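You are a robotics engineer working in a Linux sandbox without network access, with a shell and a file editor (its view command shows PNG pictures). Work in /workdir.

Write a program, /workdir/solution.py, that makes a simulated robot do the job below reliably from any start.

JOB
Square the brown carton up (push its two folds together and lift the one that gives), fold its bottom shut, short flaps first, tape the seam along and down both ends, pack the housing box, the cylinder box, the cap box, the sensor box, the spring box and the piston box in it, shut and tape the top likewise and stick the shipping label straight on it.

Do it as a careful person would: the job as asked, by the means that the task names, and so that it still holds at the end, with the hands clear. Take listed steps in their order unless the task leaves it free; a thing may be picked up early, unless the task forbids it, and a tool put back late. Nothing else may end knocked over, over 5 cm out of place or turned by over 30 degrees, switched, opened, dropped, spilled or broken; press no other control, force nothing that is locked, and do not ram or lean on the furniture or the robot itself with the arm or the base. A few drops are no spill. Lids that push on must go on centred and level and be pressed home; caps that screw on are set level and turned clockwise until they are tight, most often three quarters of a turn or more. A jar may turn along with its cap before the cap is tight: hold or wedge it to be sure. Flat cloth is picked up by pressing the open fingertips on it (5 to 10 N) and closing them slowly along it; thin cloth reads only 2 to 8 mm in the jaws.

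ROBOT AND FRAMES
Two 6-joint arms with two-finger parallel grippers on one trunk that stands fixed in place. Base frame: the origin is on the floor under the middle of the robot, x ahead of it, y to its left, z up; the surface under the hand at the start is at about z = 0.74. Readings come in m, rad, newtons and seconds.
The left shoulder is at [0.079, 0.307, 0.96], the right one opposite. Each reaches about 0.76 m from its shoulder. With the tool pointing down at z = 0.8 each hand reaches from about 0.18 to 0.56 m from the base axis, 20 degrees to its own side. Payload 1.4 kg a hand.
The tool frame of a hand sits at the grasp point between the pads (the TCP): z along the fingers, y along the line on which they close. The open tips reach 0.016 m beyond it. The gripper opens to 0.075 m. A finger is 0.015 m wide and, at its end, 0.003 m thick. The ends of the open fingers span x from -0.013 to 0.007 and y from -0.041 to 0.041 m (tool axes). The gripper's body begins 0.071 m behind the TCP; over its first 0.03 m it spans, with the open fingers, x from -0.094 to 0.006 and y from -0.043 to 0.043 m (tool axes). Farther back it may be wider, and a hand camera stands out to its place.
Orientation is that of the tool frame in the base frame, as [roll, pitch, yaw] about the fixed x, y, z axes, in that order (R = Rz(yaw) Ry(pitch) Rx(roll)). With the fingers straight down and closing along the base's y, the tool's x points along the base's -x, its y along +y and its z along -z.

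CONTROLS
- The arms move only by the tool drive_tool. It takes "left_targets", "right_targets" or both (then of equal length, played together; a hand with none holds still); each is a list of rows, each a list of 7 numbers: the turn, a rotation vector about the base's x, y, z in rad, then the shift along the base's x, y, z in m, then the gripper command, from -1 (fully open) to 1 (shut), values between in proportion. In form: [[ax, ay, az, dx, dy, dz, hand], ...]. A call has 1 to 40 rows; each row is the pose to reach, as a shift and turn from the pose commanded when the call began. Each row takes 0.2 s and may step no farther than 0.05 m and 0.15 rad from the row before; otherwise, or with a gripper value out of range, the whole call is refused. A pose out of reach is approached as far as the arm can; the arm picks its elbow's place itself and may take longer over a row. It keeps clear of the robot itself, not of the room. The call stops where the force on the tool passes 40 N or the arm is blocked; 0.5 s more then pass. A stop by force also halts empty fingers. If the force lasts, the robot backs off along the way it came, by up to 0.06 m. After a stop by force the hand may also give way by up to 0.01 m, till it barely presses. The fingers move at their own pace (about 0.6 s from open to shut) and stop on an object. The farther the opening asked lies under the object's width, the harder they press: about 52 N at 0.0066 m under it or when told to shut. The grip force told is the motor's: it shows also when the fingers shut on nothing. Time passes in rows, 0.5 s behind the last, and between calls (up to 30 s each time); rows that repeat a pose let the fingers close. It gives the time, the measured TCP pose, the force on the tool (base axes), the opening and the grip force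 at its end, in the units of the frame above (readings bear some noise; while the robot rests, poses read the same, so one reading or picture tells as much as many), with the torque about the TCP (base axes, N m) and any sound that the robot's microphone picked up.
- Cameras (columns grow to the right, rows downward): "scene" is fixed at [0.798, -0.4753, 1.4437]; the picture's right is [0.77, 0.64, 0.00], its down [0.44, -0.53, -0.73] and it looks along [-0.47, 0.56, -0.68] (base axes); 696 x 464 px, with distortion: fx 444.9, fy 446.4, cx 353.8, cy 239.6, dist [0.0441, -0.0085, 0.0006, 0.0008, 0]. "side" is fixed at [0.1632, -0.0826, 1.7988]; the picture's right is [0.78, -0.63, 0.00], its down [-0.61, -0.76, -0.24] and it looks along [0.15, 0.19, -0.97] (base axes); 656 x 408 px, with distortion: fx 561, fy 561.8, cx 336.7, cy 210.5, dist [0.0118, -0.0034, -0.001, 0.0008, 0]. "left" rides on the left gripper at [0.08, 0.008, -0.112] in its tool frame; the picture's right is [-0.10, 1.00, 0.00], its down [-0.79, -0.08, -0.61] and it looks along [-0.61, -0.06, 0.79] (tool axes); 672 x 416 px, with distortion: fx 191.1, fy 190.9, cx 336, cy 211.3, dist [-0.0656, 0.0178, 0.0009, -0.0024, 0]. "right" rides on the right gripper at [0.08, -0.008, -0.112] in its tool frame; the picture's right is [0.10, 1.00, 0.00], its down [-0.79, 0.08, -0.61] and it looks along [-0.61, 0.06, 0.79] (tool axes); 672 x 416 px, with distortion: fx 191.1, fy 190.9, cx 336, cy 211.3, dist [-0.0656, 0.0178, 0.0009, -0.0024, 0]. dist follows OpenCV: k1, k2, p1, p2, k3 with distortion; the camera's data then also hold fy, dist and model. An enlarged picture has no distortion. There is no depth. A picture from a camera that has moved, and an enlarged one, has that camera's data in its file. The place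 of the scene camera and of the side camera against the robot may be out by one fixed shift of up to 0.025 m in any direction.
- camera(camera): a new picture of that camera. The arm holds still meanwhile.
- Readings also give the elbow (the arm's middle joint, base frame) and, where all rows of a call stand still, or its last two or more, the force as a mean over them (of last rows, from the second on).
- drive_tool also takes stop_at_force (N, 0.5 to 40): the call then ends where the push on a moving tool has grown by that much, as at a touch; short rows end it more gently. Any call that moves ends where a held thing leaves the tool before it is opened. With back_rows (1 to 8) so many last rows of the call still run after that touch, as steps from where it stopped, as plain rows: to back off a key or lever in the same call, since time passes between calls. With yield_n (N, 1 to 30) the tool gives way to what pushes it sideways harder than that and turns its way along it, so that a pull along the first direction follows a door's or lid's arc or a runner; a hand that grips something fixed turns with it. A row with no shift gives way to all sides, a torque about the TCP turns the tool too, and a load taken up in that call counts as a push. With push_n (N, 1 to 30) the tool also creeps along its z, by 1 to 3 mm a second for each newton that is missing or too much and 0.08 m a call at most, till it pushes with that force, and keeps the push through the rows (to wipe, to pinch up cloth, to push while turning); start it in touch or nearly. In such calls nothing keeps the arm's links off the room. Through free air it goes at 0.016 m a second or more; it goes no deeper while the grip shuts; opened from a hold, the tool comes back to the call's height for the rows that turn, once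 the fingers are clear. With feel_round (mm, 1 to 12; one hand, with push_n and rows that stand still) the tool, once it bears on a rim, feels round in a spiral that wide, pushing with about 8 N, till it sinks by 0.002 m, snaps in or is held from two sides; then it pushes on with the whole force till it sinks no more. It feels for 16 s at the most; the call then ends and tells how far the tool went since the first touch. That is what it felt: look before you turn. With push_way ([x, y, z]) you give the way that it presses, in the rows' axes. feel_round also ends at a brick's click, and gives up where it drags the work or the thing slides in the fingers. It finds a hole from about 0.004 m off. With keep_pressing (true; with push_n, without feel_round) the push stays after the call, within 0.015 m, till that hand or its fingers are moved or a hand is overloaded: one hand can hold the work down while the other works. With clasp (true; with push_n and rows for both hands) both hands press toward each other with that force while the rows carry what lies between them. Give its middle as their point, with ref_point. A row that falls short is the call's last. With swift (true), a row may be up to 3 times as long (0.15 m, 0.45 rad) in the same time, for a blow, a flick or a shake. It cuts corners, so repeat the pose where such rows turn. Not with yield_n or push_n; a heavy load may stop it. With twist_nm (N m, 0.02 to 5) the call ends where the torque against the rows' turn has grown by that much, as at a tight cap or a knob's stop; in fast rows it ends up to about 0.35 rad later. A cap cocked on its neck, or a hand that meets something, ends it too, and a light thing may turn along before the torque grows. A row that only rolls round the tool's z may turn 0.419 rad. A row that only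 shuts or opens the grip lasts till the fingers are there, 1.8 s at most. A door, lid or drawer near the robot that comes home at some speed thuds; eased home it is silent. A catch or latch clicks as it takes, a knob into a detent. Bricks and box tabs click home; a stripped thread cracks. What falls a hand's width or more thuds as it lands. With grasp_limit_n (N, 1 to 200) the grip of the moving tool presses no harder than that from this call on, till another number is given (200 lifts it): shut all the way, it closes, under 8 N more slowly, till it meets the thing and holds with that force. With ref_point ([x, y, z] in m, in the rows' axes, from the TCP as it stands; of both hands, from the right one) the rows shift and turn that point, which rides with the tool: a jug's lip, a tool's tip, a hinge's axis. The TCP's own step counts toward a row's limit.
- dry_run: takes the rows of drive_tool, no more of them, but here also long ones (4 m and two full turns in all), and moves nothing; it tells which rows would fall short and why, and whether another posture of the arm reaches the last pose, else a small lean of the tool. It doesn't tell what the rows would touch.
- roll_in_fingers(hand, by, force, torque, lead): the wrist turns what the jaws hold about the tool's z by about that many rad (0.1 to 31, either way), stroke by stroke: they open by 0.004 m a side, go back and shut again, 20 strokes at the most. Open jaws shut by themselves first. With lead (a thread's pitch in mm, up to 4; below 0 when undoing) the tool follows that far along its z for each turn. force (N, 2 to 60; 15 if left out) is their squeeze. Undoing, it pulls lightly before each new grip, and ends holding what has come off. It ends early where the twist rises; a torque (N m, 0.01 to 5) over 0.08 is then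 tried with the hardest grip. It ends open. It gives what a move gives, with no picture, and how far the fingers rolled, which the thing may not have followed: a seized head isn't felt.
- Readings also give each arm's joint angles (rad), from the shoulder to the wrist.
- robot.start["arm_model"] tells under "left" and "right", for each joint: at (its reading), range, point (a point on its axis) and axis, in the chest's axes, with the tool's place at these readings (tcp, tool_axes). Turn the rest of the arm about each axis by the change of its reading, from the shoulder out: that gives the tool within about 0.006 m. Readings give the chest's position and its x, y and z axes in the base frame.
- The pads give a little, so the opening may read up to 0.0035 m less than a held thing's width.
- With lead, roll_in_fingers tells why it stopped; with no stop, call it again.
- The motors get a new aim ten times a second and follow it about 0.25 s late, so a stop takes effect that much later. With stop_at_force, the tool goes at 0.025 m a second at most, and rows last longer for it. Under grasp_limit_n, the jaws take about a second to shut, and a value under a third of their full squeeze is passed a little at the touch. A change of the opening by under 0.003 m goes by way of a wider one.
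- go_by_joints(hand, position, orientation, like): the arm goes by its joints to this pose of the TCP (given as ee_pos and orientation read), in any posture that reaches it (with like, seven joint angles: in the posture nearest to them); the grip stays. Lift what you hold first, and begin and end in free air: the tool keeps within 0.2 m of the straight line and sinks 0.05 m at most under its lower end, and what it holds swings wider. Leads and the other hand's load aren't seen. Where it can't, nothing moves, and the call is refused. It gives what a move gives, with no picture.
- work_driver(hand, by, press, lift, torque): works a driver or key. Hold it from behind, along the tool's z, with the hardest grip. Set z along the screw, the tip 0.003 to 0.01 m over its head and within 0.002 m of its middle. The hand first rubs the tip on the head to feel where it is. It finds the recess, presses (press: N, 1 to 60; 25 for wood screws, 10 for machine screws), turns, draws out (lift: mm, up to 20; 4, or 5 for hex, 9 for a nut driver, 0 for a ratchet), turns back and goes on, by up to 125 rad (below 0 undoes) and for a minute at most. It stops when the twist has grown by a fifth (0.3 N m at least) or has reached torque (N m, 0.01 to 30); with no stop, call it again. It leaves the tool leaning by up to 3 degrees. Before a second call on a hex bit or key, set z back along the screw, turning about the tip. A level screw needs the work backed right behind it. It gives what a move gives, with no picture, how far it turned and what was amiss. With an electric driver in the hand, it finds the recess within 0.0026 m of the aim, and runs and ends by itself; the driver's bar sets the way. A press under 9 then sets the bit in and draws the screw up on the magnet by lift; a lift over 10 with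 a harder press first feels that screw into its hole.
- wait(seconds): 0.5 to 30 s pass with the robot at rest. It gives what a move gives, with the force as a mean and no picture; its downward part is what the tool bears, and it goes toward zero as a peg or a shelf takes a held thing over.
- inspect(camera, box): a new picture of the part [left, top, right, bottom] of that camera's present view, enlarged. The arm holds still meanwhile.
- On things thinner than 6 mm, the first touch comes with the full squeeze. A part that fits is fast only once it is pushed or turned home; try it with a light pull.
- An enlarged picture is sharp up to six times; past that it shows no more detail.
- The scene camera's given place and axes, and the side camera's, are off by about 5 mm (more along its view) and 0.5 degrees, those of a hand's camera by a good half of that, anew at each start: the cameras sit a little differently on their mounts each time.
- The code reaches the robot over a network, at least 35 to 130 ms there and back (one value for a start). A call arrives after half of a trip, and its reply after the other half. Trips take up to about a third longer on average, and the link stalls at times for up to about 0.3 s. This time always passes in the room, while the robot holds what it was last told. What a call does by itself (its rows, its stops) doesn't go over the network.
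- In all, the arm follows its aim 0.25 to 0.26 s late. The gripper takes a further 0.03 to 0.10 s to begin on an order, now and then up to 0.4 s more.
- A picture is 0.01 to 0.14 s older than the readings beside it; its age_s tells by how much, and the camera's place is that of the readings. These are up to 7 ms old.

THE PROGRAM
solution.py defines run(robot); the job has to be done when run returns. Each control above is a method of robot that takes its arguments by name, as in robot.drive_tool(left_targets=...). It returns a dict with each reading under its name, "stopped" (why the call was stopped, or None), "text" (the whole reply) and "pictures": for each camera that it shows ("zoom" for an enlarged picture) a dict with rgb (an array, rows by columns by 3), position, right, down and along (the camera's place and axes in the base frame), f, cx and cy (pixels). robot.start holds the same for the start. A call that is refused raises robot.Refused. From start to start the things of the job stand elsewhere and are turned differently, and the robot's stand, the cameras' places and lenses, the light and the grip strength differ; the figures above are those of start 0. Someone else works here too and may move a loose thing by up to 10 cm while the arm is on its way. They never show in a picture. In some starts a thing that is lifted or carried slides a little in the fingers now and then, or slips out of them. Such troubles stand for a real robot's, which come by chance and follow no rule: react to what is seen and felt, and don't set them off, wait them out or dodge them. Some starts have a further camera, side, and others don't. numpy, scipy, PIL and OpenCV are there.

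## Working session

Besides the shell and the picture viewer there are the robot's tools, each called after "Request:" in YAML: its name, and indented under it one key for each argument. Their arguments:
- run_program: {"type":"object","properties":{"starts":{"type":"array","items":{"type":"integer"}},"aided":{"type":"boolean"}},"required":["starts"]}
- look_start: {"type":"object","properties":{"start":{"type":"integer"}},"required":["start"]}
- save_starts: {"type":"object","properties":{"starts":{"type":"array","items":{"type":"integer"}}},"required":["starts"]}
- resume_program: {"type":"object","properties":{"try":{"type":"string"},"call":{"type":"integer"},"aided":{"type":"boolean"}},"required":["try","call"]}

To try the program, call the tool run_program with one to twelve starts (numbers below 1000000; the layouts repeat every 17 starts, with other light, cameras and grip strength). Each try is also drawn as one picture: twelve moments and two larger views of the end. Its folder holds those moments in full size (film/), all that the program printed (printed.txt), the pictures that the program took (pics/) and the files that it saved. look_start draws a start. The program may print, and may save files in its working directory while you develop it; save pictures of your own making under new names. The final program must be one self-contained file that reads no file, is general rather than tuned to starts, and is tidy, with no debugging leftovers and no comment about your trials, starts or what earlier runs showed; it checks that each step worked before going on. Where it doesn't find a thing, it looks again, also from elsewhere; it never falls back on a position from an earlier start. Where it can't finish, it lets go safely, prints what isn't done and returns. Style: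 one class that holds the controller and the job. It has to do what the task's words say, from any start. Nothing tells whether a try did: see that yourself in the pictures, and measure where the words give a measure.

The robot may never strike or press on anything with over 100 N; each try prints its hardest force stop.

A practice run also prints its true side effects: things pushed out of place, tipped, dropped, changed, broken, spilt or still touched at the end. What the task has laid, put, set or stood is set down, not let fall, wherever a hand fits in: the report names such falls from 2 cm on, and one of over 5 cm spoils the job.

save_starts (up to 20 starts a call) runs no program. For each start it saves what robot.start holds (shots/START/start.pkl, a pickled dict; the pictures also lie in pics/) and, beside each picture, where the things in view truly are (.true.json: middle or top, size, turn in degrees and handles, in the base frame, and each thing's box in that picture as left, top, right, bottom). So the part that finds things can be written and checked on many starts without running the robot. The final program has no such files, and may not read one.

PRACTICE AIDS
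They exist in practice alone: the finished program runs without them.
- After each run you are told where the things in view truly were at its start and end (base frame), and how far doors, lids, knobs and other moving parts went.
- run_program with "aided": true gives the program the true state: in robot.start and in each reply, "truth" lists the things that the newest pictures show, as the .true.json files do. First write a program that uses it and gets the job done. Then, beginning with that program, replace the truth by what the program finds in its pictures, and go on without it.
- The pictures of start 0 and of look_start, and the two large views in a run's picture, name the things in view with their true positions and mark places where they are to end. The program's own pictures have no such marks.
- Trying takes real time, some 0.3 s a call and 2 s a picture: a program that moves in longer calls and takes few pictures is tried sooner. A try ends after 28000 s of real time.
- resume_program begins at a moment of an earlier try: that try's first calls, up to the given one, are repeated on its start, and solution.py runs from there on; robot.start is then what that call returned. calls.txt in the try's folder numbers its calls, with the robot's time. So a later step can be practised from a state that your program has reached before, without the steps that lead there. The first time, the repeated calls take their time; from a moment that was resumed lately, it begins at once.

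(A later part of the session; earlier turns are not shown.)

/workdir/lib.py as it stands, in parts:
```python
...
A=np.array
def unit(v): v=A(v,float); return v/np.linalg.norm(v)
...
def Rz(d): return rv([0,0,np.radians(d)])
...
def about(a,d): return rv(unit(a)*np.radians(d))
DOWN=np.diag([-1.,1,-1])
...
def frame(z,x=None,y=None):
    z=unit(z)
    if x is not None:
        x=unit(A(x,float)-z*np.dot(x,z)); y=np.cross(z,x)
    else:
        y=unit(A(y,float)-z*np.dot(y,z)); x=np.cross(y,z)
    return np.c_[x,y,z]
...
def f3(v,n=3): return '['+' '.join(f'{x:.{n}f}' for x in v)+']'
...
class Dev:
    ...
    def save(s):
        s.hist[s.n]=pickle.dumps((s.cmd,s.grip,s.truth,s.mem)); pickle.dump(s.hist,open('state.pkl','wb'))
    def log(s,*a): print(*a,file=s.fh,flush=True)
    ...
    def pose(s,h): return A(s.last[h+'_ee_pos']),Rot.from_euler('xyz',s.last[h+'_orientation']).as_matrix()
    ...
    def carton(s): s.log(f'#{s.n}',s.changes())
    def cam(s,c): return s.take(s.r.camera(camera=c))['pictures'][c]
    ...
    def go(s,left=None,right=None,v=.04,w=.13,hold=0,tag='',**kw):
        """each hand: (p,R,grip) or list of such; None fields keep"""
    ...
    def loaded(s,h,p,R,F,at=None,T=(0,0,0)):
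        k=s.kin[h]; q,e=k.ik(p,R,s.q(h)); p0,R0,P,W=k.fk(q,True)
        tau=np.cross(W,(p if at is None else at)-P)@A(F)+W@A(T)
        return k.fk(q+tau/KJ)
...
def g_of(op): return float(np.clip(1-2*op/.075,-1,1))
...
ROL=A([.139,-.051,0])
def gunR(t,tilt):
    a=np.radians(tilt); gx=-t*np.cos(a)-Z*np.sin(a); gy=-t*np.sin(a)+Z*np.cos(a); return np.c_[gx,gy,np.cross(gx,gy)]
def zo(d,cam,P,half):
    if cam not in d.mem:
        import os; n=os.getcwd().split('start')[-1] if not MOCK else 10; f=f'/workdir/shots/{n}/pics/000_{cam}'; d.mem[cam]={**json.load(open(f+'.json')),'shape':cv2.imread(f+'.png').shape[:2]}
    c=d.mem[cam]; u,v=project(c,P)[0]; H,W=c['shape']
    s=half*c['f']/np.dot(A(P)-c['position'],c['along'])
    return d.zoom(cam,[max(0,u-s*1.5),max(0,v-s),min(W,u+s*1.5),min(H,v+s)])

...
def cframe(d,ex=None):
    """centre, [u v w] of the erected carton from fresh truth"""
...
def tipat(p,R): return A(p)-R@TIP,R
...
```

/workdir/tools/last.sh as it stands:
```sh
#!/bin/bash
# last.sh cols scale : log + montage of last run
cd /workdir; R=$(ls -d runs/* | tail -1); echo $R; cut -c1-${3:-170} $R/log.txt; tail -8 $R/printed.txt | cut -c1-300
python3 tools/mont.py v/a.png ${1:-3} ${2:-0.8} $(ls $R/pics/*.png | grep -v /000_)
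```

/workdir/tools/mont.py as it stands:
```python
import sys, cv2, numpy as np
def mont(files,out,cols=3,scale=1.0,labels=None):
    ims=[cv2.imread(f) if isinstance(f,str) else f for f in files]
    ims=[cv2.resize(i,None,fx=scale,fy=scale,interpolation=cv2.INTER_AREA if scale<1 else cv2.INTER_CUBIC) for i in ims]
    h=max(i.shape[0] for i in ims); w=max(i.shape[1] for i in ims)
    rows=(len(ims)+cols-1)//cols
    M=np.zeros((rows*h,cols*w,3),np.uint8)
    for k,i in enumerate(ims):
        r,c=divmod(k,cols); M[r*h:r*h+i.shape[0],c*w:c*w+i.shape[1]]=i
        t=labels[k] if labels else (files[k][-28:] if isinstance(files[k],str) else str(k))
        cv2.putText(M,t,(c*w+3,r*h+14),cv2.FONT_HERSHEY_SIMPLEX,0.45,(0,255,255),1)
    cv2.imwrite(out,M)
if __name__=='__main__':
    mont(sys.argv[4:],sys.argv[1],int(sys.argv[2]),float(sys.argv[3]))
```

```bash
cd /workdir; tools/last.sh 3 0.6 200
```

```text
runs/024_start10
  cframe 8 [382 29 861] u [0.30 -0.96 -0.00] w [-0.00 0.00 -1.00]
#103  L[450 71 969] e[1 0 2] F[2 0 2] op2.7 R[281 -20 978] e[-1 -1 3] F[0 0 1] carton[306 7 862]y-72t90 kbf=-1.6 kw=92.5 lbf=91.8 lw=87.5 rw=87.5
#104 to0 L[443 70 967] e[31 1 18] F[6 1 3] op2.7 R[314 -7 992] e[-16 -2 -4] F[-5 -2 0] carton[302 8 862]y-72t90 kw=92.6 fbf=9.5 lw=87.4 rw=87.4
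#105 to20 L[445 69 968] e[31 0 18] F[5 -1 3] op2.7 R[329 -3 990] e[-17 2 4] F[-9 -6 0] carton[304 8 862]y-72t90 kbf=-1.2 fbf=18.9
#106 to45 L[446 70 968] e[25 -1 17] F[9 -1 6] op2.7 R[351 4 977] e[-6 9 17] F[-4 0 4] carton[304 8 861]y-72t90 kbf=-1.3 fbf=39.2 rbf=87.7
#107 to60 L[446 70 968] e[19 -2 16] F[7 -3 6] op2.7 R[361 7 966] e[2 13 25] F[-4 -2 4] kbf=-1.4 fbf=51.1
#108 to75 L[448 72 968] e[12 -2 15] F[4 -4 6] op2.7 R[369 10 952] e[13 18 30] F[-4 -2 3] kbf=-1.5 fbf=64
#109 to90 L[446 70 968] e[3 -5 14] F[5 -1 5] op2.7 R[371 11 937] e[23 21 34] F[0 1 5] carton[303 8 861]y-72t90 kbf=-1.8 fbf=76.2 rbf=88.2
#110 back L[447 71 968] e[-2 0 2] F[-1 2 0] op2.7 R[280 -297 950] e[0 3 0] F[-4 -1 -1] carton[303 8 862]y-72t90 fbf=37.2 rbf=87.8
#111 far15 L[433 66 968] e[7 -10 23] F[6 -2 8] op2.7 carton[304 8 861]y-72t90 kbf=12.8 kw=92.4 lw=87.6 rw=87.6
#112 far30 L[420 63 964] e[13 -10 30] F[0 -1 7] op2.7 carton[304 8 861]y-73t90 kbf=27.8 kw=91.8 lw=88.2 rw=88.2
#113 far50 L[404 57 964] e[14 -12 48] F[0 -1 20] op3.1 carton[311 9 861]y-73t85 kbf=42.3 fbf=37.7 lw=88.1 rbf=88.1 rw=88.1
#114 far70 L[399 42 975] e[14 -21 76] F[-5 -2 20] op3.2 carton[361 8 836]y-74t58 kbf=41.8 fbf=37.8 lbf=91.6 lw=88.2 rbf=88 rw=88.2
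#116  L[380 49 1000] e[1 1 -3] F[2 -2 1] carton[295 -6 857]y-66t88 kbf=20.8 kw=92.3 fbf=36.9 lbf=91.5 lw=87.7 rbf=87.7 rw=87.7
  cframe 8 [366 23 859] u [0.40 -0.92 -0.00] w [0.02 0.01 -1.00]
#117  L[342 89 1002] e[-2 1 1] F[1 -2 -1] 
#118 hold L[322 89 919] e[2 -15 23] F[-1 1 10] carton[320 7 857]y-71t88 kbf=20.6 kw=91.2 fbf=38 lbf=94 ltf=0.8 lw=88.8 rbf=87.4
#119 hold13 L[320 90 916] e[14 -26 33] F[-1 0 12] carton[321 9 857]y-71t88 kw=92.1 fbf=37.2 ftf=-34.4 lbf=99.6 ltf=0 lw=87.9
#121  R[277 -304 765] e[0 1 1] F[-1 1 2] 
#122  R[277 -305 765] e[0 0 1] F[0 1 2] op22.1 gun[304 -346 770]y-76t2
#123  R[272 -300 913] e[-5 5 -11] F[-1 0 -6] op22.1 gun[297 -340 914]y-77t3
  cframe 7 [393 31 860] u [0.31 -0.95 0.00] w [0.03 0.01 -1.00]
```

View /workdir/v/a.png

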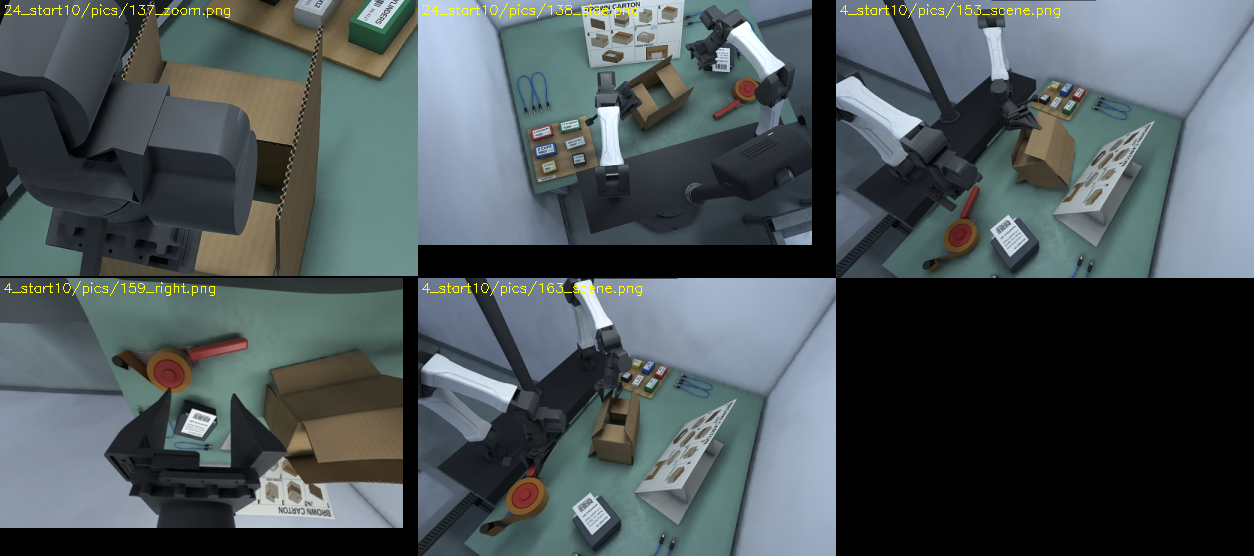

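```bash
cd /workdir
cat > solution.py <<'E'
import sys; sys.path.insert(0,'/workdir')
from lib import *
def run(robot):
    d=Dev(robot,(20,101)); d.cam('side')
    c,C=cframe(d); u=unit(C[:,0]*[1,1,0]); v=np.cross(Z,u)
    RL=frame(.5*u-.87*Z,x=-u); RR=frame(-.4*u+.45*v-.8*Z,x=-v)
    H=c+.075*v+.0455*Z-.06*u; pl=H+.06*Z+.002*v
    def P(t,F=6):
        r=np.interp(t,[30,90],[.058,.05]); t=np.radians(t); nr=np.sin(t)*Z-np.cos(t)*v
        p=c-.075*v+.0455*Z+r*(np.sin(t)*v+np.cos(t)*Z)+.007*nr+.035*u
        return (*d.loaded('right',*tipat(p,RR),-F*nr,p),1)
    x=P(-20,0)
    d.go(left=[(pl+.05*Z,RL,0),(pl,),(pl,RL,1)],right=[(A([.33,-.14,1.0]),),(x[0]+.02*Z,RR,1),x],v=.02,hold=3)
    def Q(t,F=0): T=about(u,t); return d.loaded('left',H+T@(.06*Z+.002*v),T@RL,-4*Z-F*v,H,.35*u-F*.08*Z)
    d.go(left=[Q(15),Q(31)],w=.08,tag='far')
    for t in(0,20,45,70,90): d.go(right=P(t),left=Q(31,5*np.cos(np.radians(t))),v=.01,tag=f'to{t}')
    d.go(right=P(90,11),v=.01); d.cam('scene')
    def S(t,F=5):
        t=np.radians(t); nr=np.sin(t)*Z+np.cos(t)*v; p=H+.052*(np.cos(t)*Z-np.sin(t)*v)+.0035*nr+.003*Z
        return (*d.loaded('left',*tipat(p-.023*v,RL),-F*nr,p-.023*v*np.sin(t)**4),g_of(.046))
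    d.go(left=[(None,None,g_of(.046))]*2+[S(30,3)],v=.01)
    for t in(45,60,75,90): d.go(left=S(t),v=.01,tag=f'far{t}')
    d.go(left=S(90,15),v=.01,hold=2,tag='hold')
    d.go(right=[P(90,0),(x[0]+.02*Z,),(A([.28,-.3,.95]),DOWN,-1)],v=.02,tag='back')
    d.cam('right'); g=d.truth['red tape gun']; G=Rz(g['yaw'])
    Rg=frame([np.sin(.349),0,-np.cos(.349)],x=X); pg=A([-.045,-.0175,-.005]); p=A(g['centre'])+G@pg
    d.go(right=[(p+.08*Z,G@Rg,-1),(p,)],hold=2,v=.03); d.go(right=(p,None,1),hold=4); d.go(right=(p+.16*Z,),v=.02)
    d.mem.update(pg=pg,Rg=Rg); d.cam('scene'); cframe(d,(c,C)); d.save()
E
python3 tools/mock.py 20 101
```

```text
#103 right row 1/24 margin 2 [17 27 68 86 55 -90]
mock done
```

Request:
resume_program:
  try: "020_start10"
  call: 101
  aided: true

```text
start 10: the program ran to its end; ended at 218 s after 22 calls; force stops 0; side effects: pk carton back bottom is still touched; pk gun is still touched; picture: runs/025_start10/film.png
truly, at the start (base frame, m): brown carton middle [0.342, 0.166, 0.742], turned -91.0 degrees; housing box middle [0.381, 0.54, 0.763], turned -89.0 degrees; brown carton inside top [0.303, 0.167, 0.818], turned -91.0 degrees; cylinder box middle [0.379, 0.41, 0.765], turned -94.0 degrees; cap box middle [0.301, 0.542, 0.766], turned -92.0 degrees; sensor box middle [0.299, 0.412, 0.761], turned -88.0 degrees; spring box middle [0.228, 0.543, 0.762], turned -87.0 degrees; piston box middle [0.226, 0.413, 0.763], turned -93.0 degrees; shipping label middle [0.48, -0.303, 0.815], turned -110.0 degrees; brown carton back bottom flap middle [0.255, 0.018, 0.751], turned to 0.0 degrees (shut 90.0, open 0.0); brown carton back wall middle [0.339, 0.016, 0.751], turned to 178.0 degrees (shut 90.0, open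 0.0); brown carton front bottom flap middle [0.259, 0.168, 0.742], turned to 0.1 degrees (shut 90.0, open 0.0); brown carton back top flap middle [0.423, 0.014, 0.751], turned to 0.0 degrees (shut 90.0, open 0.0); brown carton left bottom flap middle [0.263, 0.203, 0.748], turned to 0.0 degrees (shut 90.0, open 0.0); brown carton left wall middle [0.343, 0.201, 0.748], turned to 2.0 degrees (shut 90.0, open 0.0); brown carton front top flap middle [0.426, 0.164, 0.742], turned to 0.1 degrees (shut 90.0, open 0.0)
truly, at the end (base frame, m): brown carton middle [0.288, -0.001, 0.861], turned -69.0 degrees; housing box middle [0.381, 0.541, 0.763], turned -89.0 degrees; brown carton inside top [0.36, 0.026, 0.901], turned -69.0 degrees; cylinder box middle [0.379, 0.415, 0.765], turned -93.0 degrees; cap box middle [0.301, 0.542, 0.766], turned -92.0 degrees; sensor box middle [0.299, 0.412, 0.761], turned -88.0 degrees; spring box middle [0.228, 0.544, 0.762], turned -87.0 degrees; piston box middle [0.226, 0.414, 0.763], turned -93.0 degrees; shipping label middle [0.48, -0.303, 0.815], turned -110.0 degrees; brown carton left bottom flap middle [0.333, 0.094, 0.902], turned to 91.8 degrees (shut 90.0, open 0.0); red tape gun middle [0.296, -0.34, 0.914], turned -77.0 degrees; brown carton back bottom flap middle [0.422, 0.047, 0.944], turned to 16.8 degrees (shut 90.0, open 0.0); brown carton left wall middle [0.321, 0.13, 0.861], turned to 88.8 degrees (shut 90.0, open 0.0); brown carton back wall middle [0.433, 0.051, 0.861], turned to 91.2 degrees (shut 90.0, open 0.0); brown carton front bottom flap middle [0.316, 0.01, 0.93], turned to 52.9 degrees (shut 90.0, open 0.0); brown carton right bottom flap middle [0.387, -0.043, 0.904], turned to 87.8 degrees (shut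 90.0, open 0.0)
truly, parts that move: brown carton back bottom flap turns from 90 (shut) to 0 (open) degrees: 0 at the start, -1.5 to 29.8 on the way, 16.8 at the end; brown carton back wall turns from 90 (shut) to 0 (open) degrees: 178 at the start, 91.1 to 178 on the way, 91.2 at the end; brown carton front bottom flap turns from 90 (shut) to 0 (open) degrees: 0.1 at the start, -0.2 to 90.4 on the way, 52.9 at the end; brown carton back top flap turns from 90 (shut) to 0 (open) degrees: 0 at the start, 0 to 0 on the way, 0 at the end; brown carton left bottom flap turns from 90 (shut) to 0 (open) degrees: 0 at the start, 0 to 91.9 on the way, 91.8 at the end; brown carton left wall turns from 90 (shut) to 0 (open) degrees: 2 at the start, 2 to 88.9 on the way, 88.8 at the end; brown carton front top flap turns from 90 (shut) to 0 (open) degrees: 0.1 at the start, 0.1 to 0.1 on the way, 0.1 at the end; brown carton right bottom flap turns from 90 (shut) to 0 (open) degrees: 87.8 at the start, 87.8 to 90.7 on the way, 87.8 at the end
```

```bash
cd /workdir; tools/last.sh 3 0.6 200
```

```text
runs/025_start10
  cframe 8 [382 29 861] u [0.30 -0.96 -0.00] w [-0.00 0.00 -1.00]
#103  L[437 110 967] e[0 1 1] F[1 0 1] op2.7 R[290 -44 973] e[0 -1 2] F[1 0 1] carton[307 6 862]y-72t90 kbf=-1.5 kw=92.3 lbf=91.8 lw=87.7 rw=87.7
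#104 far L[407 101 962] e[10 -7 21] F[2 -2 7] op2.7 carton[305 5 861]y-73t90 kbf=29 kw=91.1 lw=88.9 rw=88.9
#105 to0 L[404 98 961] e[36 1 36] F[4 2 4] op2.7 R[321 -32 988] e[-22 -3 -8] F[-1 0 3] carton[305 5 862]y-73t90 kbf=29.7 kw=91.3 fbf=13.2 lw=88.7 rw=88.7
#106 to20 L[404 98 961] e[34 0 35] F[4 0 5] op2.7 R[337 -26 986] e[-20 2 2] F[-8 -4 -1] carton[305 6 862]y-73t90 kbf=29.8 kw=91.4 fbf=23.1 lw=88.6 rw=88.6
#107 to45 L[405 98 961] e[27 -2 32] F[3 1 5] op2.7 R[356 -21 973] e[-9 9 16] F[-5 -1 4] carton[305 5 861]y-73t90 fbf=41.6
#108 to70 L[405 99 962] e[17 -5 26] F[0 0 5] op2.7 R[371 -16 953] e[11 17 29] F[-1 0 4] kbf=29.7 fbf=60.5
#109 to90 L[407 101 962] e[9 -6 20] F[-3 1 3] op2.7 R[373 -15 937] e[26 22 37] F[1 2 5] kbf=29.6 fbf=74.8 rbf=88.4
#110  R[368 -21 920] e[35 32 40] F[6 3 7] kbf=29.5 kw=91.3 fbf=90.3 lw=88.7 rbf=90.3 rw=88.7
#112  L[382 106 964] e[13 4 1] F[0 -1 -3] carton[293 1 861]y-69t90 kbf=17.2 fbf=90.4 rbf=90.7
#113 far45 L[377 104 961] e[29 2 14] F[5 1 6] carton[292 0 861]y-69t90 kbf=22.3
#114 far60 L[377 103 955] e[33 1 19] F[8 2 6] carton[291 0 861]y-69t90 kbf=22.4
#115 far75 L[381 101 947] e[36 -1 23] F[4 1 6] carton[290 0 861]y-69t90 kbf=20.1 kw=91.4 lw=88.6 rw=88.6
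#116 far90 L[385 100 936] e[35 -3 24] F[0 2 2] kbf=17.2
#117 hold L[383 104 926] e[57 -20 41] F[2 0 10] carton[289 -1 861]y-69t90 kbf=16.8
#118 back R[280 -298 950] e[0 2 0] F[0 1 1] kw=91.3 fbf=52.9 lw=88.7 rbf=87.8
#120  R[276 -306 766] e[-1 -1 2] F[-1 1 1] carton[288 -1 861]y-69t90 kw=91.2 lw=88.8
#121  R[276 -306 766] e[0 -1 2] F[0 1 1] op21.9 gun[303 -346 770]y-76t2
#122  R[270 -300 914] e[-6 5 -10] F[0 -1 -5] op21.7 gun[296 -340 914]y-77t4
  cframe 7 [360 25 861] u [0.35 -0.94 0.00] w [0.00 -0.00 -1.00]
```

View /workdir/v/a.png

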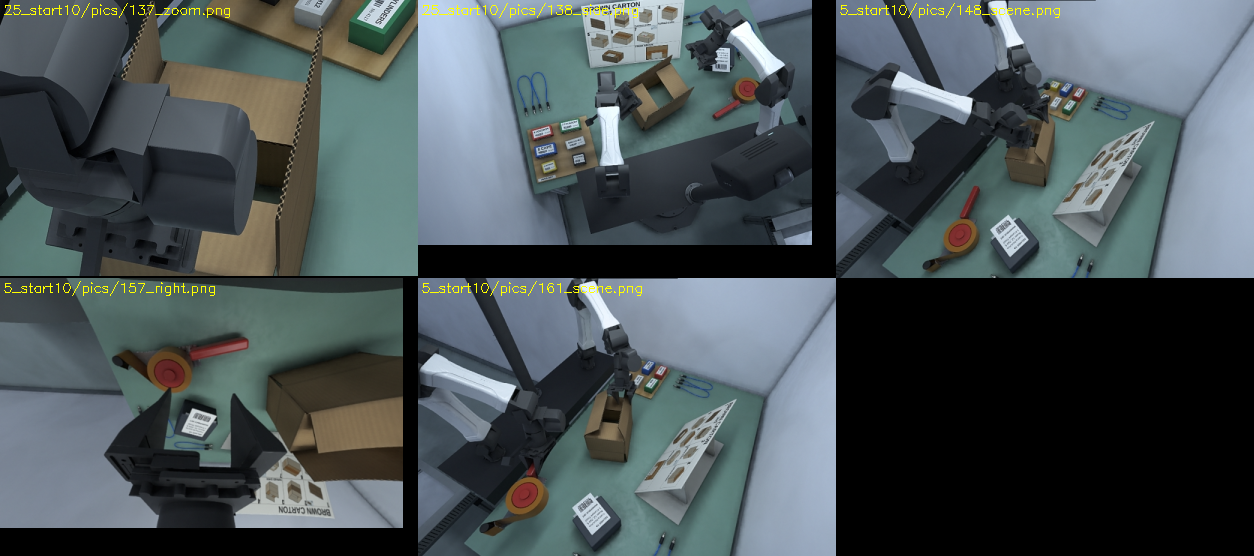

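```bash
cd /workdir; python3 - <<'E'
s=open('solution.py').read()
a=s.index("    d.go(left=[(pl+.05"); b=s.index("    d.go(right=[P(90,0)")
s=s[:a]+'''    def Q(t): T=about(u,t); return d.loaded('left',H+T@(.06*Z+.002*v),T@RL,-3*Z,H,.45*u)
    for t in(45,62): d.go(left=Q(t),w=.08,tag='far')
    def S(t,tilt,op,F=10):
        R=about(u,tilt)@RL; t=np.radians(t); nr=np.sin(t)*Z+np.cos(t)*v; p=H+.008*u+.048*(np.cos(t)*Z-np.sin(t)*v)+.0035*nr+.003*Z*(1-tilt/62)
        m=p-op/2*about(u,tilt)@v
        return (*d.loaded('left',*tipat(m,R),-F*nr,p if F<12 else m),g_of(op))
    for a in((62,55,.015),(64,40,.03),(68,20,.045),(75,0,.05),(90,0,.05)): d.go(left=S(*a),v=.01,tag=f'far{a}')
    d.go(left=S(90,0,.05,18),v=.01,hold=2,tag='hold')
'''+s[b:]
s=s.replace("(20,101)); d.cam('side')","(25,111))").replace("    d.cam('right');","    d.cam('scene'); d.carton(); d.cam('right');")
open('solution.py','w').write(s)
E
python3 tools/mock.py 25 111
```

```text
mock done
```

Request:
resume_program:
  try: "025_start10"
  call: 111
  aided: true

```text
start 10: the program ran to its end; ended at 221 s after 15 calls; force stops 0; side effects: pk carton back bottom is still touched; pk carton front bottom is still touched; pk gun is still touched; picture: runs/026_start10/film.png
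truly, at the start (base frame, m): brown carton middle [0.342, 0.166, 0.742], turned -91.0 degrees; housing box middle [0.381, 0.54, 0.763], turned -89.0 degrees; brown carton inside top [0.303, 0.167, 0.818], turned -91.0 degrees; cylinder box middle [0.379, 0.41, 0.765], turned -94.0 degrees; cap box middle [0.301, 0.542, 0.766], turned -92.0 degrees; sensor box middle [0.299, 0.412, 0.761], turned -88.0 degrees; spring box middle [0.228, 0.543, 0.762], turned -87.0 degrees; piston box middle [0.226, 0.413, 0.763], turned -93.0 degrees; shipping label middle [0.48, -0.303, 0.815], turned -110.0 degrees; brown carton back bottom flap middle [0.255, 0.018, 0.751], turned to 0.0 degrees (shut 90.0, open 0.0); brown carton back wall middle [0.339, 0.016, 0.751], turned to 178.0 degrees (shut 90.0, open 0.0); brown carton front bottom flap middle [0.259, 0.168, 0.742], turned to 0.1 degrees (shut 90.0, open 0.0); brown carton back top flap middle [0.423, 0.014, 0.751], turned to 0.0 degrees (shut 90.0, open 0.0); brown carton left bottom flap middle [0.263, 0.203, 0.748], turned to 0.0 degrees (shut 90.0, open 0.0); brown carton left wall middle [0.343, 0.201, 0.748], turned to 2.0 degrees (shut 90.0, open 0.0); brown carton front top flap middle [0.426, 0.164, 0.742], turned to 0.1 degrees (shut 90.0, open 0.0)
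truly, at the end (base frame, m): brown carton middle [0.293, 0.002, 0.861], turned -73.0 degrees; housing box middle [0.381, 0.541, 0.763], turned -89.0 degrees; brown carton inside top [0.366, 0.024, 0.901], turned -73.0 degrees; cylinder box middle [0.379, 0.415, 0.765], turned -93.0 degrees; cap box middle [0.301, 0.542, 0.766], turned -92.0 degrees; sensor box middle [0.299, 0.412, 0.761], turned -88.0 degrees; spring box middle [0.228, 0.544, 0.762], turned -87.0 degrees; piston box middle [0.226, 0.414, 0.763], turned -93.0 degrees; shipping label middle [0.48, -0.303, 0.815], turned -110.0 degrees; brown carton left bottom flap middle [0.344, 0.093, 0.898], turned to 96.7 degrees (shut 90.0, open 0.0); red tape gun middle [0.295, -0.34, 0.914], turned -77.0 degrees; brown carton back bottom flap middle [0.404, 0.032, 0.906], turned to 90.4 degrees (shut 90.0, open 0.0); brown carton left wall middle [0.334, 0.129, 0.861], turned to 88.3 degrees (shut 90.0, open 0.0); brown carton front bottom flap middle [0.329, 0.013, 0.906], turned to 90.6 degrees (shut 90.0, open 0.0); brown carton back wall middle [0.441, 0.043, 0.861], turned to 91.7 degrees (shut 90.0, open 0.0); brown carton right bottom flap middle [0.389, -0.048, 0.901], turned to 92.7 degrees (shut 90.0, open 0.0)
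truly, parts that move: brown carton back bottom flap turns from 90 (shut) to 0 (open) degrees: 0 at the start, -1.5 to 90.4 on the way, 90.4 at the end; brown carton back wall turns from 90 (shut) to 0 (open) degrees: 178 at the start, 91.1 to 178 on the way, 91.7 at the end; brown carton front bottom flap turns from 90 (shut) to 0 (open) degrees: 0.1 at the start, -0.2 to 90.7 on the way, 90.6 at the end; brown carton back top flap turns from 90 (shut) to 0 (open) degrees: 0 at the start, 0 to 0 on the way, 0 at the end; brown carton left bottom flap turns from 90 (shut) to 0 (open) degrees: 0 at the start, 0 to 100.4 on the way, 96.7 at the end; brown carton left wall turns from 90 (shut) to 0 (open) degrees: 2 at the start, 2 to 88.9 on the way, 88.3 at the end; brown carton front top flap turns from 90 (shut) to 0 (open) degrees: 0.1 at the start, 0.1 to 0.1 on the way, 0.1 at the end; brown carton right bottom flap turns from 90 (shut) to 0 (open) degrees: 87.8 at the start, 87.8 to 93.9 on the way, 92.7 at the end
```

```bash
cd /workdir; tools/last.sh 2 0.7 200
```

```text
runs/026_start10
  cframe 8 [378 27 861] u [0.29 -0.96 0.00] w [0.00 0.00 -1.00]
#112 far L[394 96 955] e[7 -5 18] F[-2 1 5] op2.8 carton[304 5 861]y-73t90 kbf=43.4 kw=91.6 lw=88.4 rw=88.4
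#113 far L[382 93 941] e[5 -4 18] F[0 -2 4] op2.8 carton[305 5 861]y-73t90 kbf=60.9 kw=91.8 lw=88.2 rw=88.2
#114 far(62, 55, 0.015) L[369 86 925] e[31 -18 52] F[2 0 7] op15.4 carton[300 4 861]y-73t90 kbf=76.4 fbf=90.4 lbf=92.1 rbf=90.6
#115 far(64, 40, 0.03) L[364 85 923] e[42 -22 49] F[2 1 6] carton[296 3 861]y-73t90 kbf=78.2 fbf=90.7 lbf=100 rbf=93.9
#116 far(68, 20, 0.045) L[362 87 928] e[53 -19 39] F[3 -1 3] op45.6 carton[290 1 860]y-73t90 kbf=71.1 kw=91.7 lbf=99.9 lw=88.3 rw=88.3
#117 far(75, 0, 0.05) L[366 89 934] e[45 -13 27] F[-2 2 6] kbf=70.3 lbf=99.5 rbf=93.8
#118 far(90, 0, 0.05) L[367 89 928] e[34 -16 32] F[0 0 9] carton[291 1 860]y-73t90 kbf=83.3 fbf=90.6 lbf=97.2 rbf=92.9
#119 hold L[366 90 923] e[47 -31 46] F[2 -1 16] kbf=90.4 lbf=96.8 rbf=92.7
#120 back R[281 -299 950] e[1 1 0] F[-5 1 -3] carton[292 2 861]y-73t90 lbf=96.7 ltf=1
#121 
#123  R[275 -306 765] e[-2 0 1] F[0 1 2] carton[293 2 861]y-73t90
#124  R[276 -306 765] e[-1 0 1] F[0 0 2] op22.0 gun[302 -346 770]y-76t2
#125  R[270 -300 913] e[-7 5 -11] F[-2 0 -8] op21.8 gun[295 -340 914]y-77t3
  cframe 7 [367 22 861] u [0.28 -0.96 0.00] w [0.00 0.00 -1.00]
```

View /workdir/v/a.png

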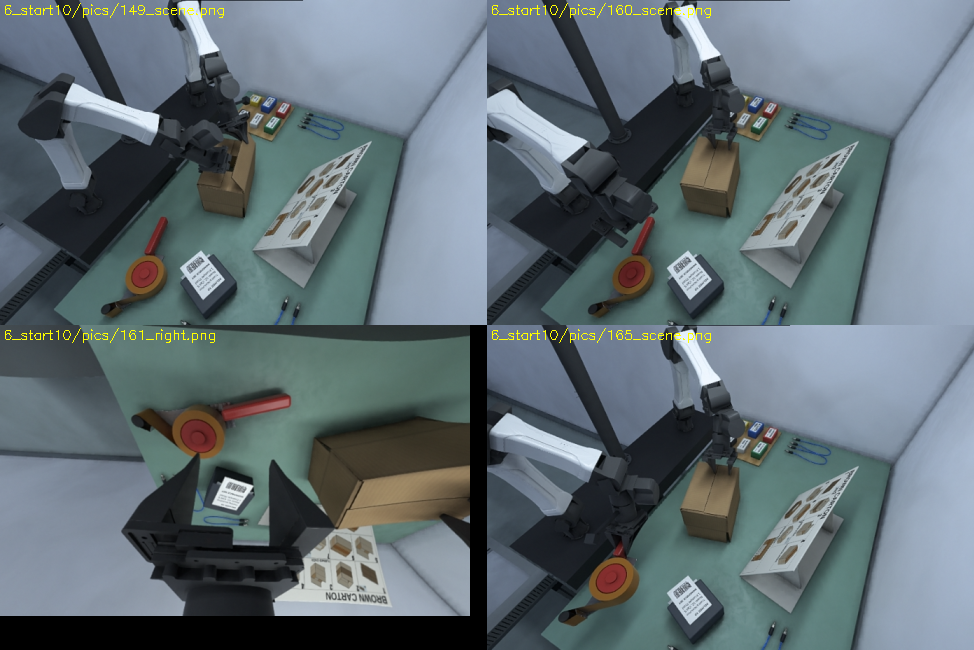

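```bash
cd /workdir
cat >> lib.py <<'E'
def gunP(d,r,t,tilt,F=(0,0,0),W=4.3):
    G=gunR(t,tilt); p=r+G@(d.mem['pg']-ROL); cm=G@(A([.01,0,0])-ROL)
    return d.loaded('right',p,G@d.mem['Rg'],W*Z+A(F),r,np.cross(cm,W*Z))
def roller(d):
    p,R=d.pose('right'); G=R@d.mem['Rg'].T; return p+G@(ROL-d.mem['pg']),G
E
cat > solution.py <<'E'
import sys; sys.path.insert(0,'/workdir')
from lib import *
def run(robot):
    d=Dev(robot,(26,126))
    c,C=cframe(d); u=unit(C[:,0]*[1,1,0]); v=np.cross(Z,u); E=c+.1135*u+.049*Z
    def P(s,z,tilt,Fs=0,Fz=0): return gunP(d,E-s*u+z*Z,-u,tilt,-Fs*u+Fz*Z)
    def rep():
        r,G=roller(d); g=d.truth['red tape gun']; e=A(g['centre'])-(r-G@ROL)
        d.log('    roller s,v,z',f3(A([-u,v,Z])@(r-E)*1e3,0),'true-read',f3(A([-u,v,Z])@e*1e3,0))
    d.go(right=[(A([.33,-.3,1.0]),d.cmd['right'][1]) if 0 else P(-.10,.0,70),P(-.03,-.035,90)],v=.03,w=.1); rep()
    d.go(right=P(-.012,-.035,90,6),v=.006,hold=3); rep(); zo(d,'scene',E,.09)
    d.go(right=P(-.012,-.0,90,5,2),v=.005,hold=2); rep(); zo(d,'scene',E,.09)
    d.go(right=[P(-.008,.008,90,4,-2),P(0,.012,90,2,-5),P(.05,.012,90,2,-7)],v=.005,hold=2); rep(); zo(d,'scene',E,.09)
    d.cam('scene'); cframe(d,(c,C)); d.save()
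E
python3 tools/mock.py 26 126
```

```text
mock done
```

Request:
resume_program:
  try: "026_start10"
  call: 126
  aided: true

```text
start 10: the program ran to its end; ended at 239 s after 8 calls; force stops 0; side effects: pk carton back bottom is still touched; pk carton front bottom is still touched; pk gun is still touched; picture: runs/027_start10/film.png
truly, at the start (base frame, m): brown carton middle [0.342, 0.166, 0.742], turned -91.0 degrees; housing box middle [0.381, 0.54, 0.763], turned -89.0 degrees; brown carton inside top [0.303, 0.167, 0.818], turned -91.0 degrees; cylinder box middle [0.379, 0.41, 0.765], turned -94.0 degrees; cap box middle [0.301, 0.542, 0.766], turned -92.0 degrees; sensor box middle [0.299, 0.412, 0.761], turned -88.0 degrees; spring box middle [0.228, 0.543, 0.762], turned -87.0 degrees; piston box middle [0.226, 0.413, 0.763], turned -93.0 degrees; shipping label middle [0.48, -0.303, 0.815], turned -110.0 degrees; brown carton back bottom flap middle [0.255, 0.018, 0.751], turned to 0.0 degrees (shut 90.0, open 0.0); brown carton back wall middle [0.339, 0.016, 0.751], turned to 178.0 degrees (shut 90.0, open 0.0); brown carton front bottom flap middle [0.259, 0.168, 0.742], turned to 0.1 degrees (shut 90.0, open 0.0); brown carton back top flap middle [0.423, 0.014, 0.751], turned to 0.0 degrees (shut 90.0, open 0.0); brown carton left bottom flap middle [0.263, 0.203, 0.748], turned to 0.0 degrees (shut 90.0, open 0.0); brown carton left wall middle [0.343, 0.201, 0.748], turned to 2.0 degrees (shut 90.0, open 0.0); brown carton front top flap middle [0.426, 0.164, 0.742], turned to 0.1 degrees (shut 90.0, open 0.0)
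truly, at the end (base frame, m): brown carton middle [0.293, 0.002, 0.861], turned -73.0 degrees; housing box middle [0.381, 0.541, 0.763], turned -89.0 degrees; brown carton inside top [0.366, 0.025, 0.901], turned -73.0 degrees; cylinder box middle [0.379, 0.415, 0.765], turned -93.0 degrees; cap box middle [0.301, 0.542, 0.766], turned -92.0 degrees; sensor box middle [0.299, 0.412, 0.761], turned -88.0 degrees; spring box middle [0.228, 0.544, 0.762], turned -87.0 degrees; piston box middle [0.226, 0.414, 0.763], turned -93.0 degrees; shipping label middle [0.48, -0.303, 0.815], turned -110.0 degrees; brown carton left bottom flap middle [0.344, 0.093, 0.898], turned to 96.5 degrees (shut 90.0, open 0.0); red tape gun middle [0.39, -0.072, 1.057], turned 85.0 degrees; brown carton back bottom flap middle [0.404, 0.033, 0.907], turned to 90.4 degrees (shut 90.0, open 0.0); brown carton left wall middle [0.334, 0.13, 0.861], turned to 88.4 degrees (shut 90.0, open 0.0); brown carton front bottom flap middle [0.329, 0.014, 0.906], turned to 90.6 degrees (shut 90.0, open 0.0); brown carton back wall middle [0.441, 0.044, 0.861], turned to 91.6 degrees (shut 90.0, open 0.0); brown carton right bottom flap middle [0.389, -0.047, 0.901], turned to 92.7 degrees (shut 90.0, open 0.0)
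truly, parts that move: brown carton back bottom flap turns from 90 (shut) to 0 (open) degrees: 0 at the start, 0 to 90.4 on the way, 90.4 at the end; brown carton back wall turns from 90 (shut) to 0 (open) degrees: 178 at the start, 91.3 to 178 on the way, 91.6 at the end; brown carton front bottom flap turns from 90 (shut) to 0 (open) degrees: 0.1 at the start, 0.1 to 90.7 on the way, 90.6 at the end; brown carton back top flap turns from 90 (shut) to 0 (open) degrees: 0 at the start, 0 to 0 on the way, 0 at the end; brown carton left bottom flap turns from 90 (shut) to 0 (open) degrees: 0 at the start, 0 to 100.4 on the way, 96.5 at the end; brown carton left wall turns from 90 (shut) to 0 (open) degrees: 2 at the start, 2 to 88.7 on the way, 88.4 at the end; brown carton front top flap turns from 90 (shut) to 0 (open) degrees: 0.1 at the start, 0.1 to 0.1 on the way, 0.1 at the end; brown carton right bottom flap turns from 90 (shut) to 0 (open) degrees: 90.3 at the start, 90.3 to 93.9 on the way, 92.7 at the end
```

```bash
cd /workdir; sed -i 's#grep -v /000_)#grep -v /000_ | tail -n +${4:-2})#' tools/last.sh; tools/last.sh 2 0.9 200
```

```text
runs/027_start10
  cframe 7 [367 22 861] u [0.28 -0.96 0.00] w [0.00 0.00 -1.00]
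#127  R[422 -145 1060] e[-9 -2 -37] F[2 2 -1] op21.7 gun[420 -156 1019]y53t93
    roller s,v,z [-30 -1 -34] true-read [8 -0 4]
#128  R[416 -132 1061] e[2 -46 -48] F[1 -8 -2] op21.7 gun[416 -149 1020]y35t93
   !! ['heard: rip']
    roller s,v,z [-15 -1 -33] true-read [1 0 4]
#130  R[410 -97 1119] e[-6 -5 -41] F[-1 -1 -7] op21.7 kw=91.6 lbf=96.5 lw=88.4 gun[411 -102 1078]y73t98
   !! ['heard: rip']
    roller s,v,z [47 12 32] true-read [6 -0 6]
#132  R[393 -61 1098] e[2 1 11] F[0 -2 1] op21.7 gun[390 -72 1057]y85t92
   !! ['heard: rip, rip']
    roller s,v,z [64 -10 5] true-read [7 -0 5]
  cframe 7 [367 23 861] u [0.28 -0.96 -0.00] w [0.00 0.00 -1.00]
```

View /workdir/v/a.png

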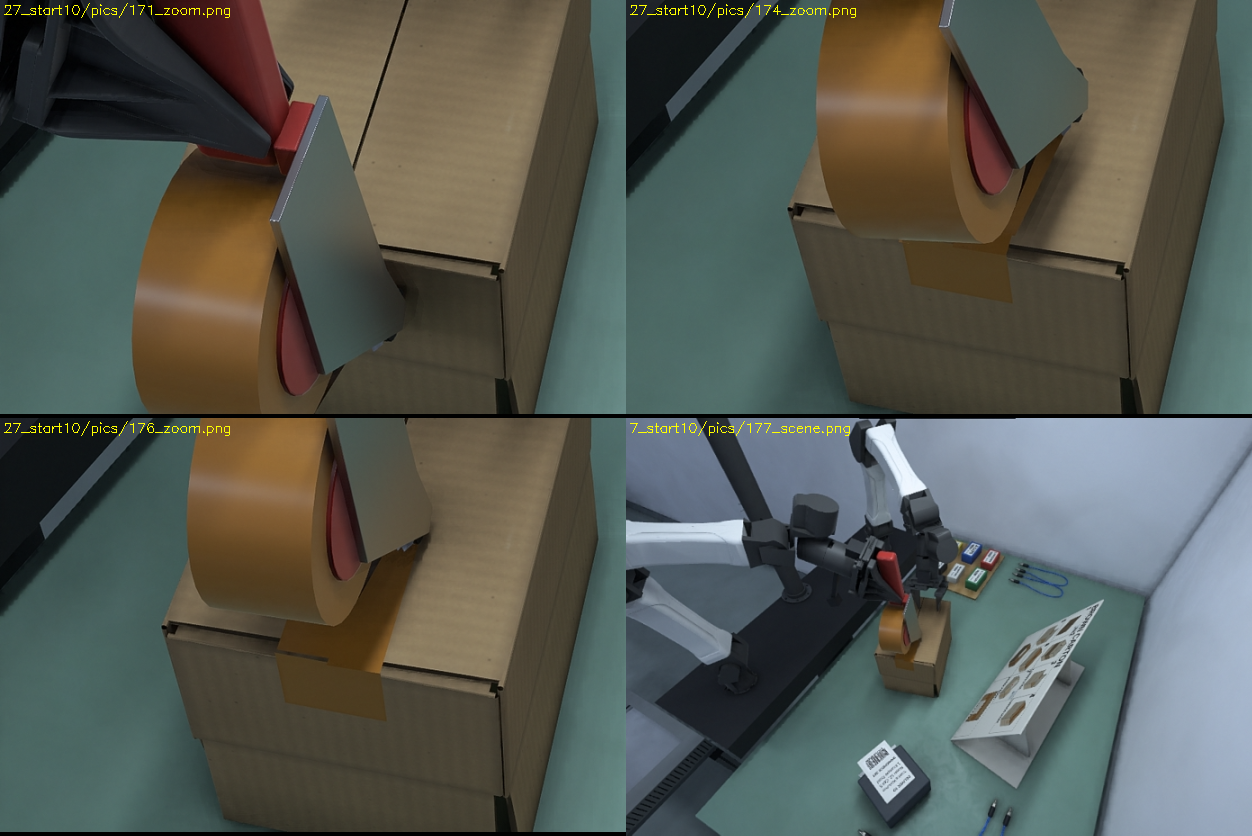

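```bash
cd /workdir
cat > solution.py <<'E'
import sys; sys.path.insert(0,'/workdir')
from lib import *
def run(robot):
    d=Dev(robot,(27,134))
    c,C=cframe(d); u=unit(C[:,0]*[1,1,0]); v=np.cross(Z,u); E=c+.1135*u+.049*Z
    def P(s,z,tilt,Fs=0,Fz=0): return gunP(d,E-(s-.006)*u+(z-.005)*Z,-u,tilt,-Fs*u+Fz*Z)
    def rep():
        r,G=roller(d); g=d.truth['red tape gun']; e=A(g['centre'])-(r-G@ROL)
        d.log('    roller s,v,z',f3(A([-u,v,Z])@(r-E)*1e3,0),'true-read',f3(A([-u,v,Z])@e*1e3,0))
    d.go(right=P(.09,.012,90,1,-7),v=.006); rep()
    pl,RL=d.pose('left')
    d.go(left=[(pl,RL),(pl+.03*Z-.03*u,RL),(A([.35,.5,.95]),DOWN)],v=.02)
    d.go(right=[P(.14,.012,70,1,-7),P(.21,.012,40,1,-6)],v=.008); rep(); d.cam('scene')
    d.go(right=[P(.227,.012,38,1,-4),P(.236,.008,38,0,-3),P(.239,0,38,-1,-3)],v=.005); rep()
    d.go(right=P(.239,-.035,38,-1,-3),v=.005,hold=1); rep(); zo(d,'side',E-.227*u,.12)
    for t,s in((55,.244),(70,.25),(90,.253)): d.go(right=P(s,-.042,t,-1,-3),v=.01,w=.07,hold=1); rep()
    zo(d,'side',E-.227*u,.12)
    d.cam('scene'); cframe(d,(c,C)); d.save()
E
python3 tools/mock.py 27 134
```

```text
#139 right row 3/5 margin 4 [82 57 36 26 164 -20]
#142 right row 4/5 margin 4 [79 55 34 42 159 3]
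mock done
```

Request:
resume_program:
  try: "027_start10"
  call: 134
  aided: true

```text
start 10: the program crashed; ended at 254 s after 3 calls; force stops 0; side effects: pk gun is still touched; picture: runs/028_start10/film.png
truly, at the start (base frame, m): brown carton middle [0.342, 0.166, 0.742], turned -91.0 degrees; housing box middle [0.381, 0.54, 0.763], turned -89.0 degrees; brown carton inside top [0.303, 0.167, 0.818], turned -91.0 degrees; cylinder box middle [0.379, 0.41, 0.765], turned -94.0 degrees; cap box middle [0.301, 0.542, 0.766], turned -92.0 degrees; sensor box middle [0.299, 0.412, 0.761], turned -88.0 degrees; spring box middle [0.228, 0.543, 0.762], turned -87.0 degrees; piston box middle [0.226, 0.413, 0.763], turned -93.0 degrees; shipping label middle [0.48, -0.303, 0.815], turned -110.0 degrees; brown carton back bottom flap middle [0.255, 0.018, 0.751], turned to 0.0 degrees (shut 90.0, open 0.0); brown carton back wall middle [0.339, 0.016, 0.751], turned to 178.0 degrees (shut 90.0, open 0.0); brown carton front bottom flap middle [0.259, 0.168, 0.742], turned to 0.1 degrees (shut 90.0, open 0.0); brown carton back top flap middle [0.423, 0.014, 0.751], turned to 0.0 degrees (shut 90.0, open 0.0); brown carton left bottom flap middle [0.263, 0.203, 0.748], turned to 0.0 degrees (shut 90.0, open 0.0); brown carton left wall middle [0.343, 0.201, 0.748], turned to 2.0 degrees (shut 90.0, open 0.0); brown carton front top flap middle [0.426, 0.164, 0.742], turned to 0.1 degrees (shut 90.0, open 0.0)
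truly, at the end (base frame, m): brown carton middle [0.3, 0.005, 0.861], turned -73.0 degrees; housing box middle [0.381, 0.541, 0.763], turned -89.0 degrees; brown carton inside top [0.373, 0.027, 0.901], turned -73.0 degrees; cylinder box middle [0.379, 0.415, 0.765], turned -93.0 degrees; cap box middle [0.301, 0.542, 0.766], turned -92.0 degrees; sensor box middle [0.299, 0.412, 0.761], turned -88.0 degrees; spring box middle [0.228, 0.544, 0.762], turned -87.0 degrees; piston box middle [0.226, 0.414, 0.763], turned -93.0 degrees; shipping label middle [0.48, -0.303, 0.815], turned -110.0 degrees; red tape gun middle [0.32, 0.154, 1.056], turned -67.0 degrees; brown carton left bottom flap middle [0.351, 0.096, 0.899], turned to 95.9 degrees (shut 90.0, open 0.0); order board middle [0.295, 0.474, 0.744], turned -91.0 degrees; brown carton left wall middle [0.341, 0.132, 0.861], turned to 88.4 degrees (shut 90.0, open 0.0); brown carton front bottom flap middle [0.336, 0.016, 0.907], turned to 90.6 degrees (shut 90.0, open 0.0); hose plug middle [0.498, 0.492, 0.746], turned 90.0 degrees; brown carton back bottom flap middle [0.411, 0.035, 0.907], turned to 90.3 degrees (shut 90.0, open 0.0)
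truly, parts that move: brown carton back bottom flap turns from 90 (shut) to 0 (open) degrees: 0 at the start, 0 to 90.4 on the way, 90.3 at the end; brown carton back wall turns from 90 (shut) to 0 (open) degrees: 178 at the start, 91.6 to 178 on the way, 91.6 at the end; brown carton front bottom flap turns from 90 (shut) to 0 (open) degrees: 0.1 at the start, 0.1 to 90.6 on the way, 90.6 at the end; brown carton back top flap turns from 90 (shut) to 0 (open) degrees: 0 at the start, 0 to 0 on the way, 0 at the end; brown carton left bottom flap turns from 90 (shut) to 0 (open) degrees: 0 at the start, 0 to 96.7 on the way, 95.9 at the end; brown carton left wall turns from 90 (shut) to 0 (open) degrees: 2 at the start, 2 to 88.4 on the way, 88.4 at the end; brown carton front top flap turns from 90 (shut) to 0 (open) degrees: 0.1 at the start, 0.1 to 0.1 on the way, 0.1 at the end; brown carton right bottom flap turns from 90 (shut) to 0 (open) degrees: 92.7 at the start, 92.7 to 92.7 on the way, 92.7 at the end
Traceback (most recent call last):
  File "solution.py", line 13, in run
    d.go(right=[P(.14,.012,70,1,-7),P(.21,.012,40,1,-6)],v=.008); rep(); d.cam('scene')
    ~~~~^^^^^^^^^^^^^^^^^^^^^^^^^^^^^^^^^^^^^^^^^^^^^^^^^^^^^^^^
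  File "/workdir/lib.py", line 132, in go
    return s.rows(paths,tag,**kw)
           ~~~~~~^^^^^^^^^^^^^^^^
  File "/workdir/lib.py", line 114, in rows
    if m: raise RuntimeError('short')
          ^^^^^^^^^^^^^^^^^^^^^^^^^^^
RuntimeError: short
```

```bash
cd /workdir; tools/last.sh 2 0.9 200
```

```text
runs/028_start10
  cframe 7 [367 23 861] u [0.28 -0.96 -0.00] w [0.00 0.00 -1.00]
#135  R[386 -35 1099] e[3 2 20] F[0 -2 4] op21.7 gun[384 -46 1059]y63t93
   !! ['heard: rip']
    roller s,v,z [86 -5 5] true-read [8 0 5]
#136  L[349 499 951] e[-1 -1 1] F[-4 -3 -4] carton[298 4 861]y-73t90 lbf=95.9 rw=88.4 gun[384 -46 1059]y64t93
#137  R[315 194 1076] e[8 -31 29] F[1 -4 4] op21.7 carton[300 5 861]y-73t90 kbf=90.3 gun[320 154 1056]y-67t97
   !! ['right hand out of reach, approached as far as the arm can: row 36 (row 36: the arm would meet the other arm; short by 0.009 m and 0.017 rad)', 'heard: rip, rip, rip']
    ~~~~^^^^^^^^^^^^^^^^^^^^^^^^^^^^^^^^^^^^^^^^^^^^^^^^^^^^^^^^
  File "/workdir/lib.py", line 132, in go
    return s.rows(paths,tag,**kw)
           ~~~~~~^^^^^^^^^^^^^^^^
  File "/workdir/lib.py", line 114, in rows
    if m: raise RuntimeError('short')
          ^^^^^^^^^^^^^^^^^^^^^^^^^^^
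RuntimeError: shortTraceback (most recent call last):
  File "/workdir/tools/mont.py", line 14, in <module>
    mont(sys.argv[4:],sys.argv[1],int(sys.argv[2]),float(sys.argv[3]))
    ~~~~^^^^^^^^^^^^^^^^^^^^^^^^^^^^^^^^^^^^^^^^^^^^^^^^^^^^^^^^^^^^^^
  File "/workdir/tools/mont.py", line 5, in mont
    h=max(i.shape[0] for i in ims); w=max(i.shape[1] for i in ims)
ValueError: max() iterable argument is empty
```

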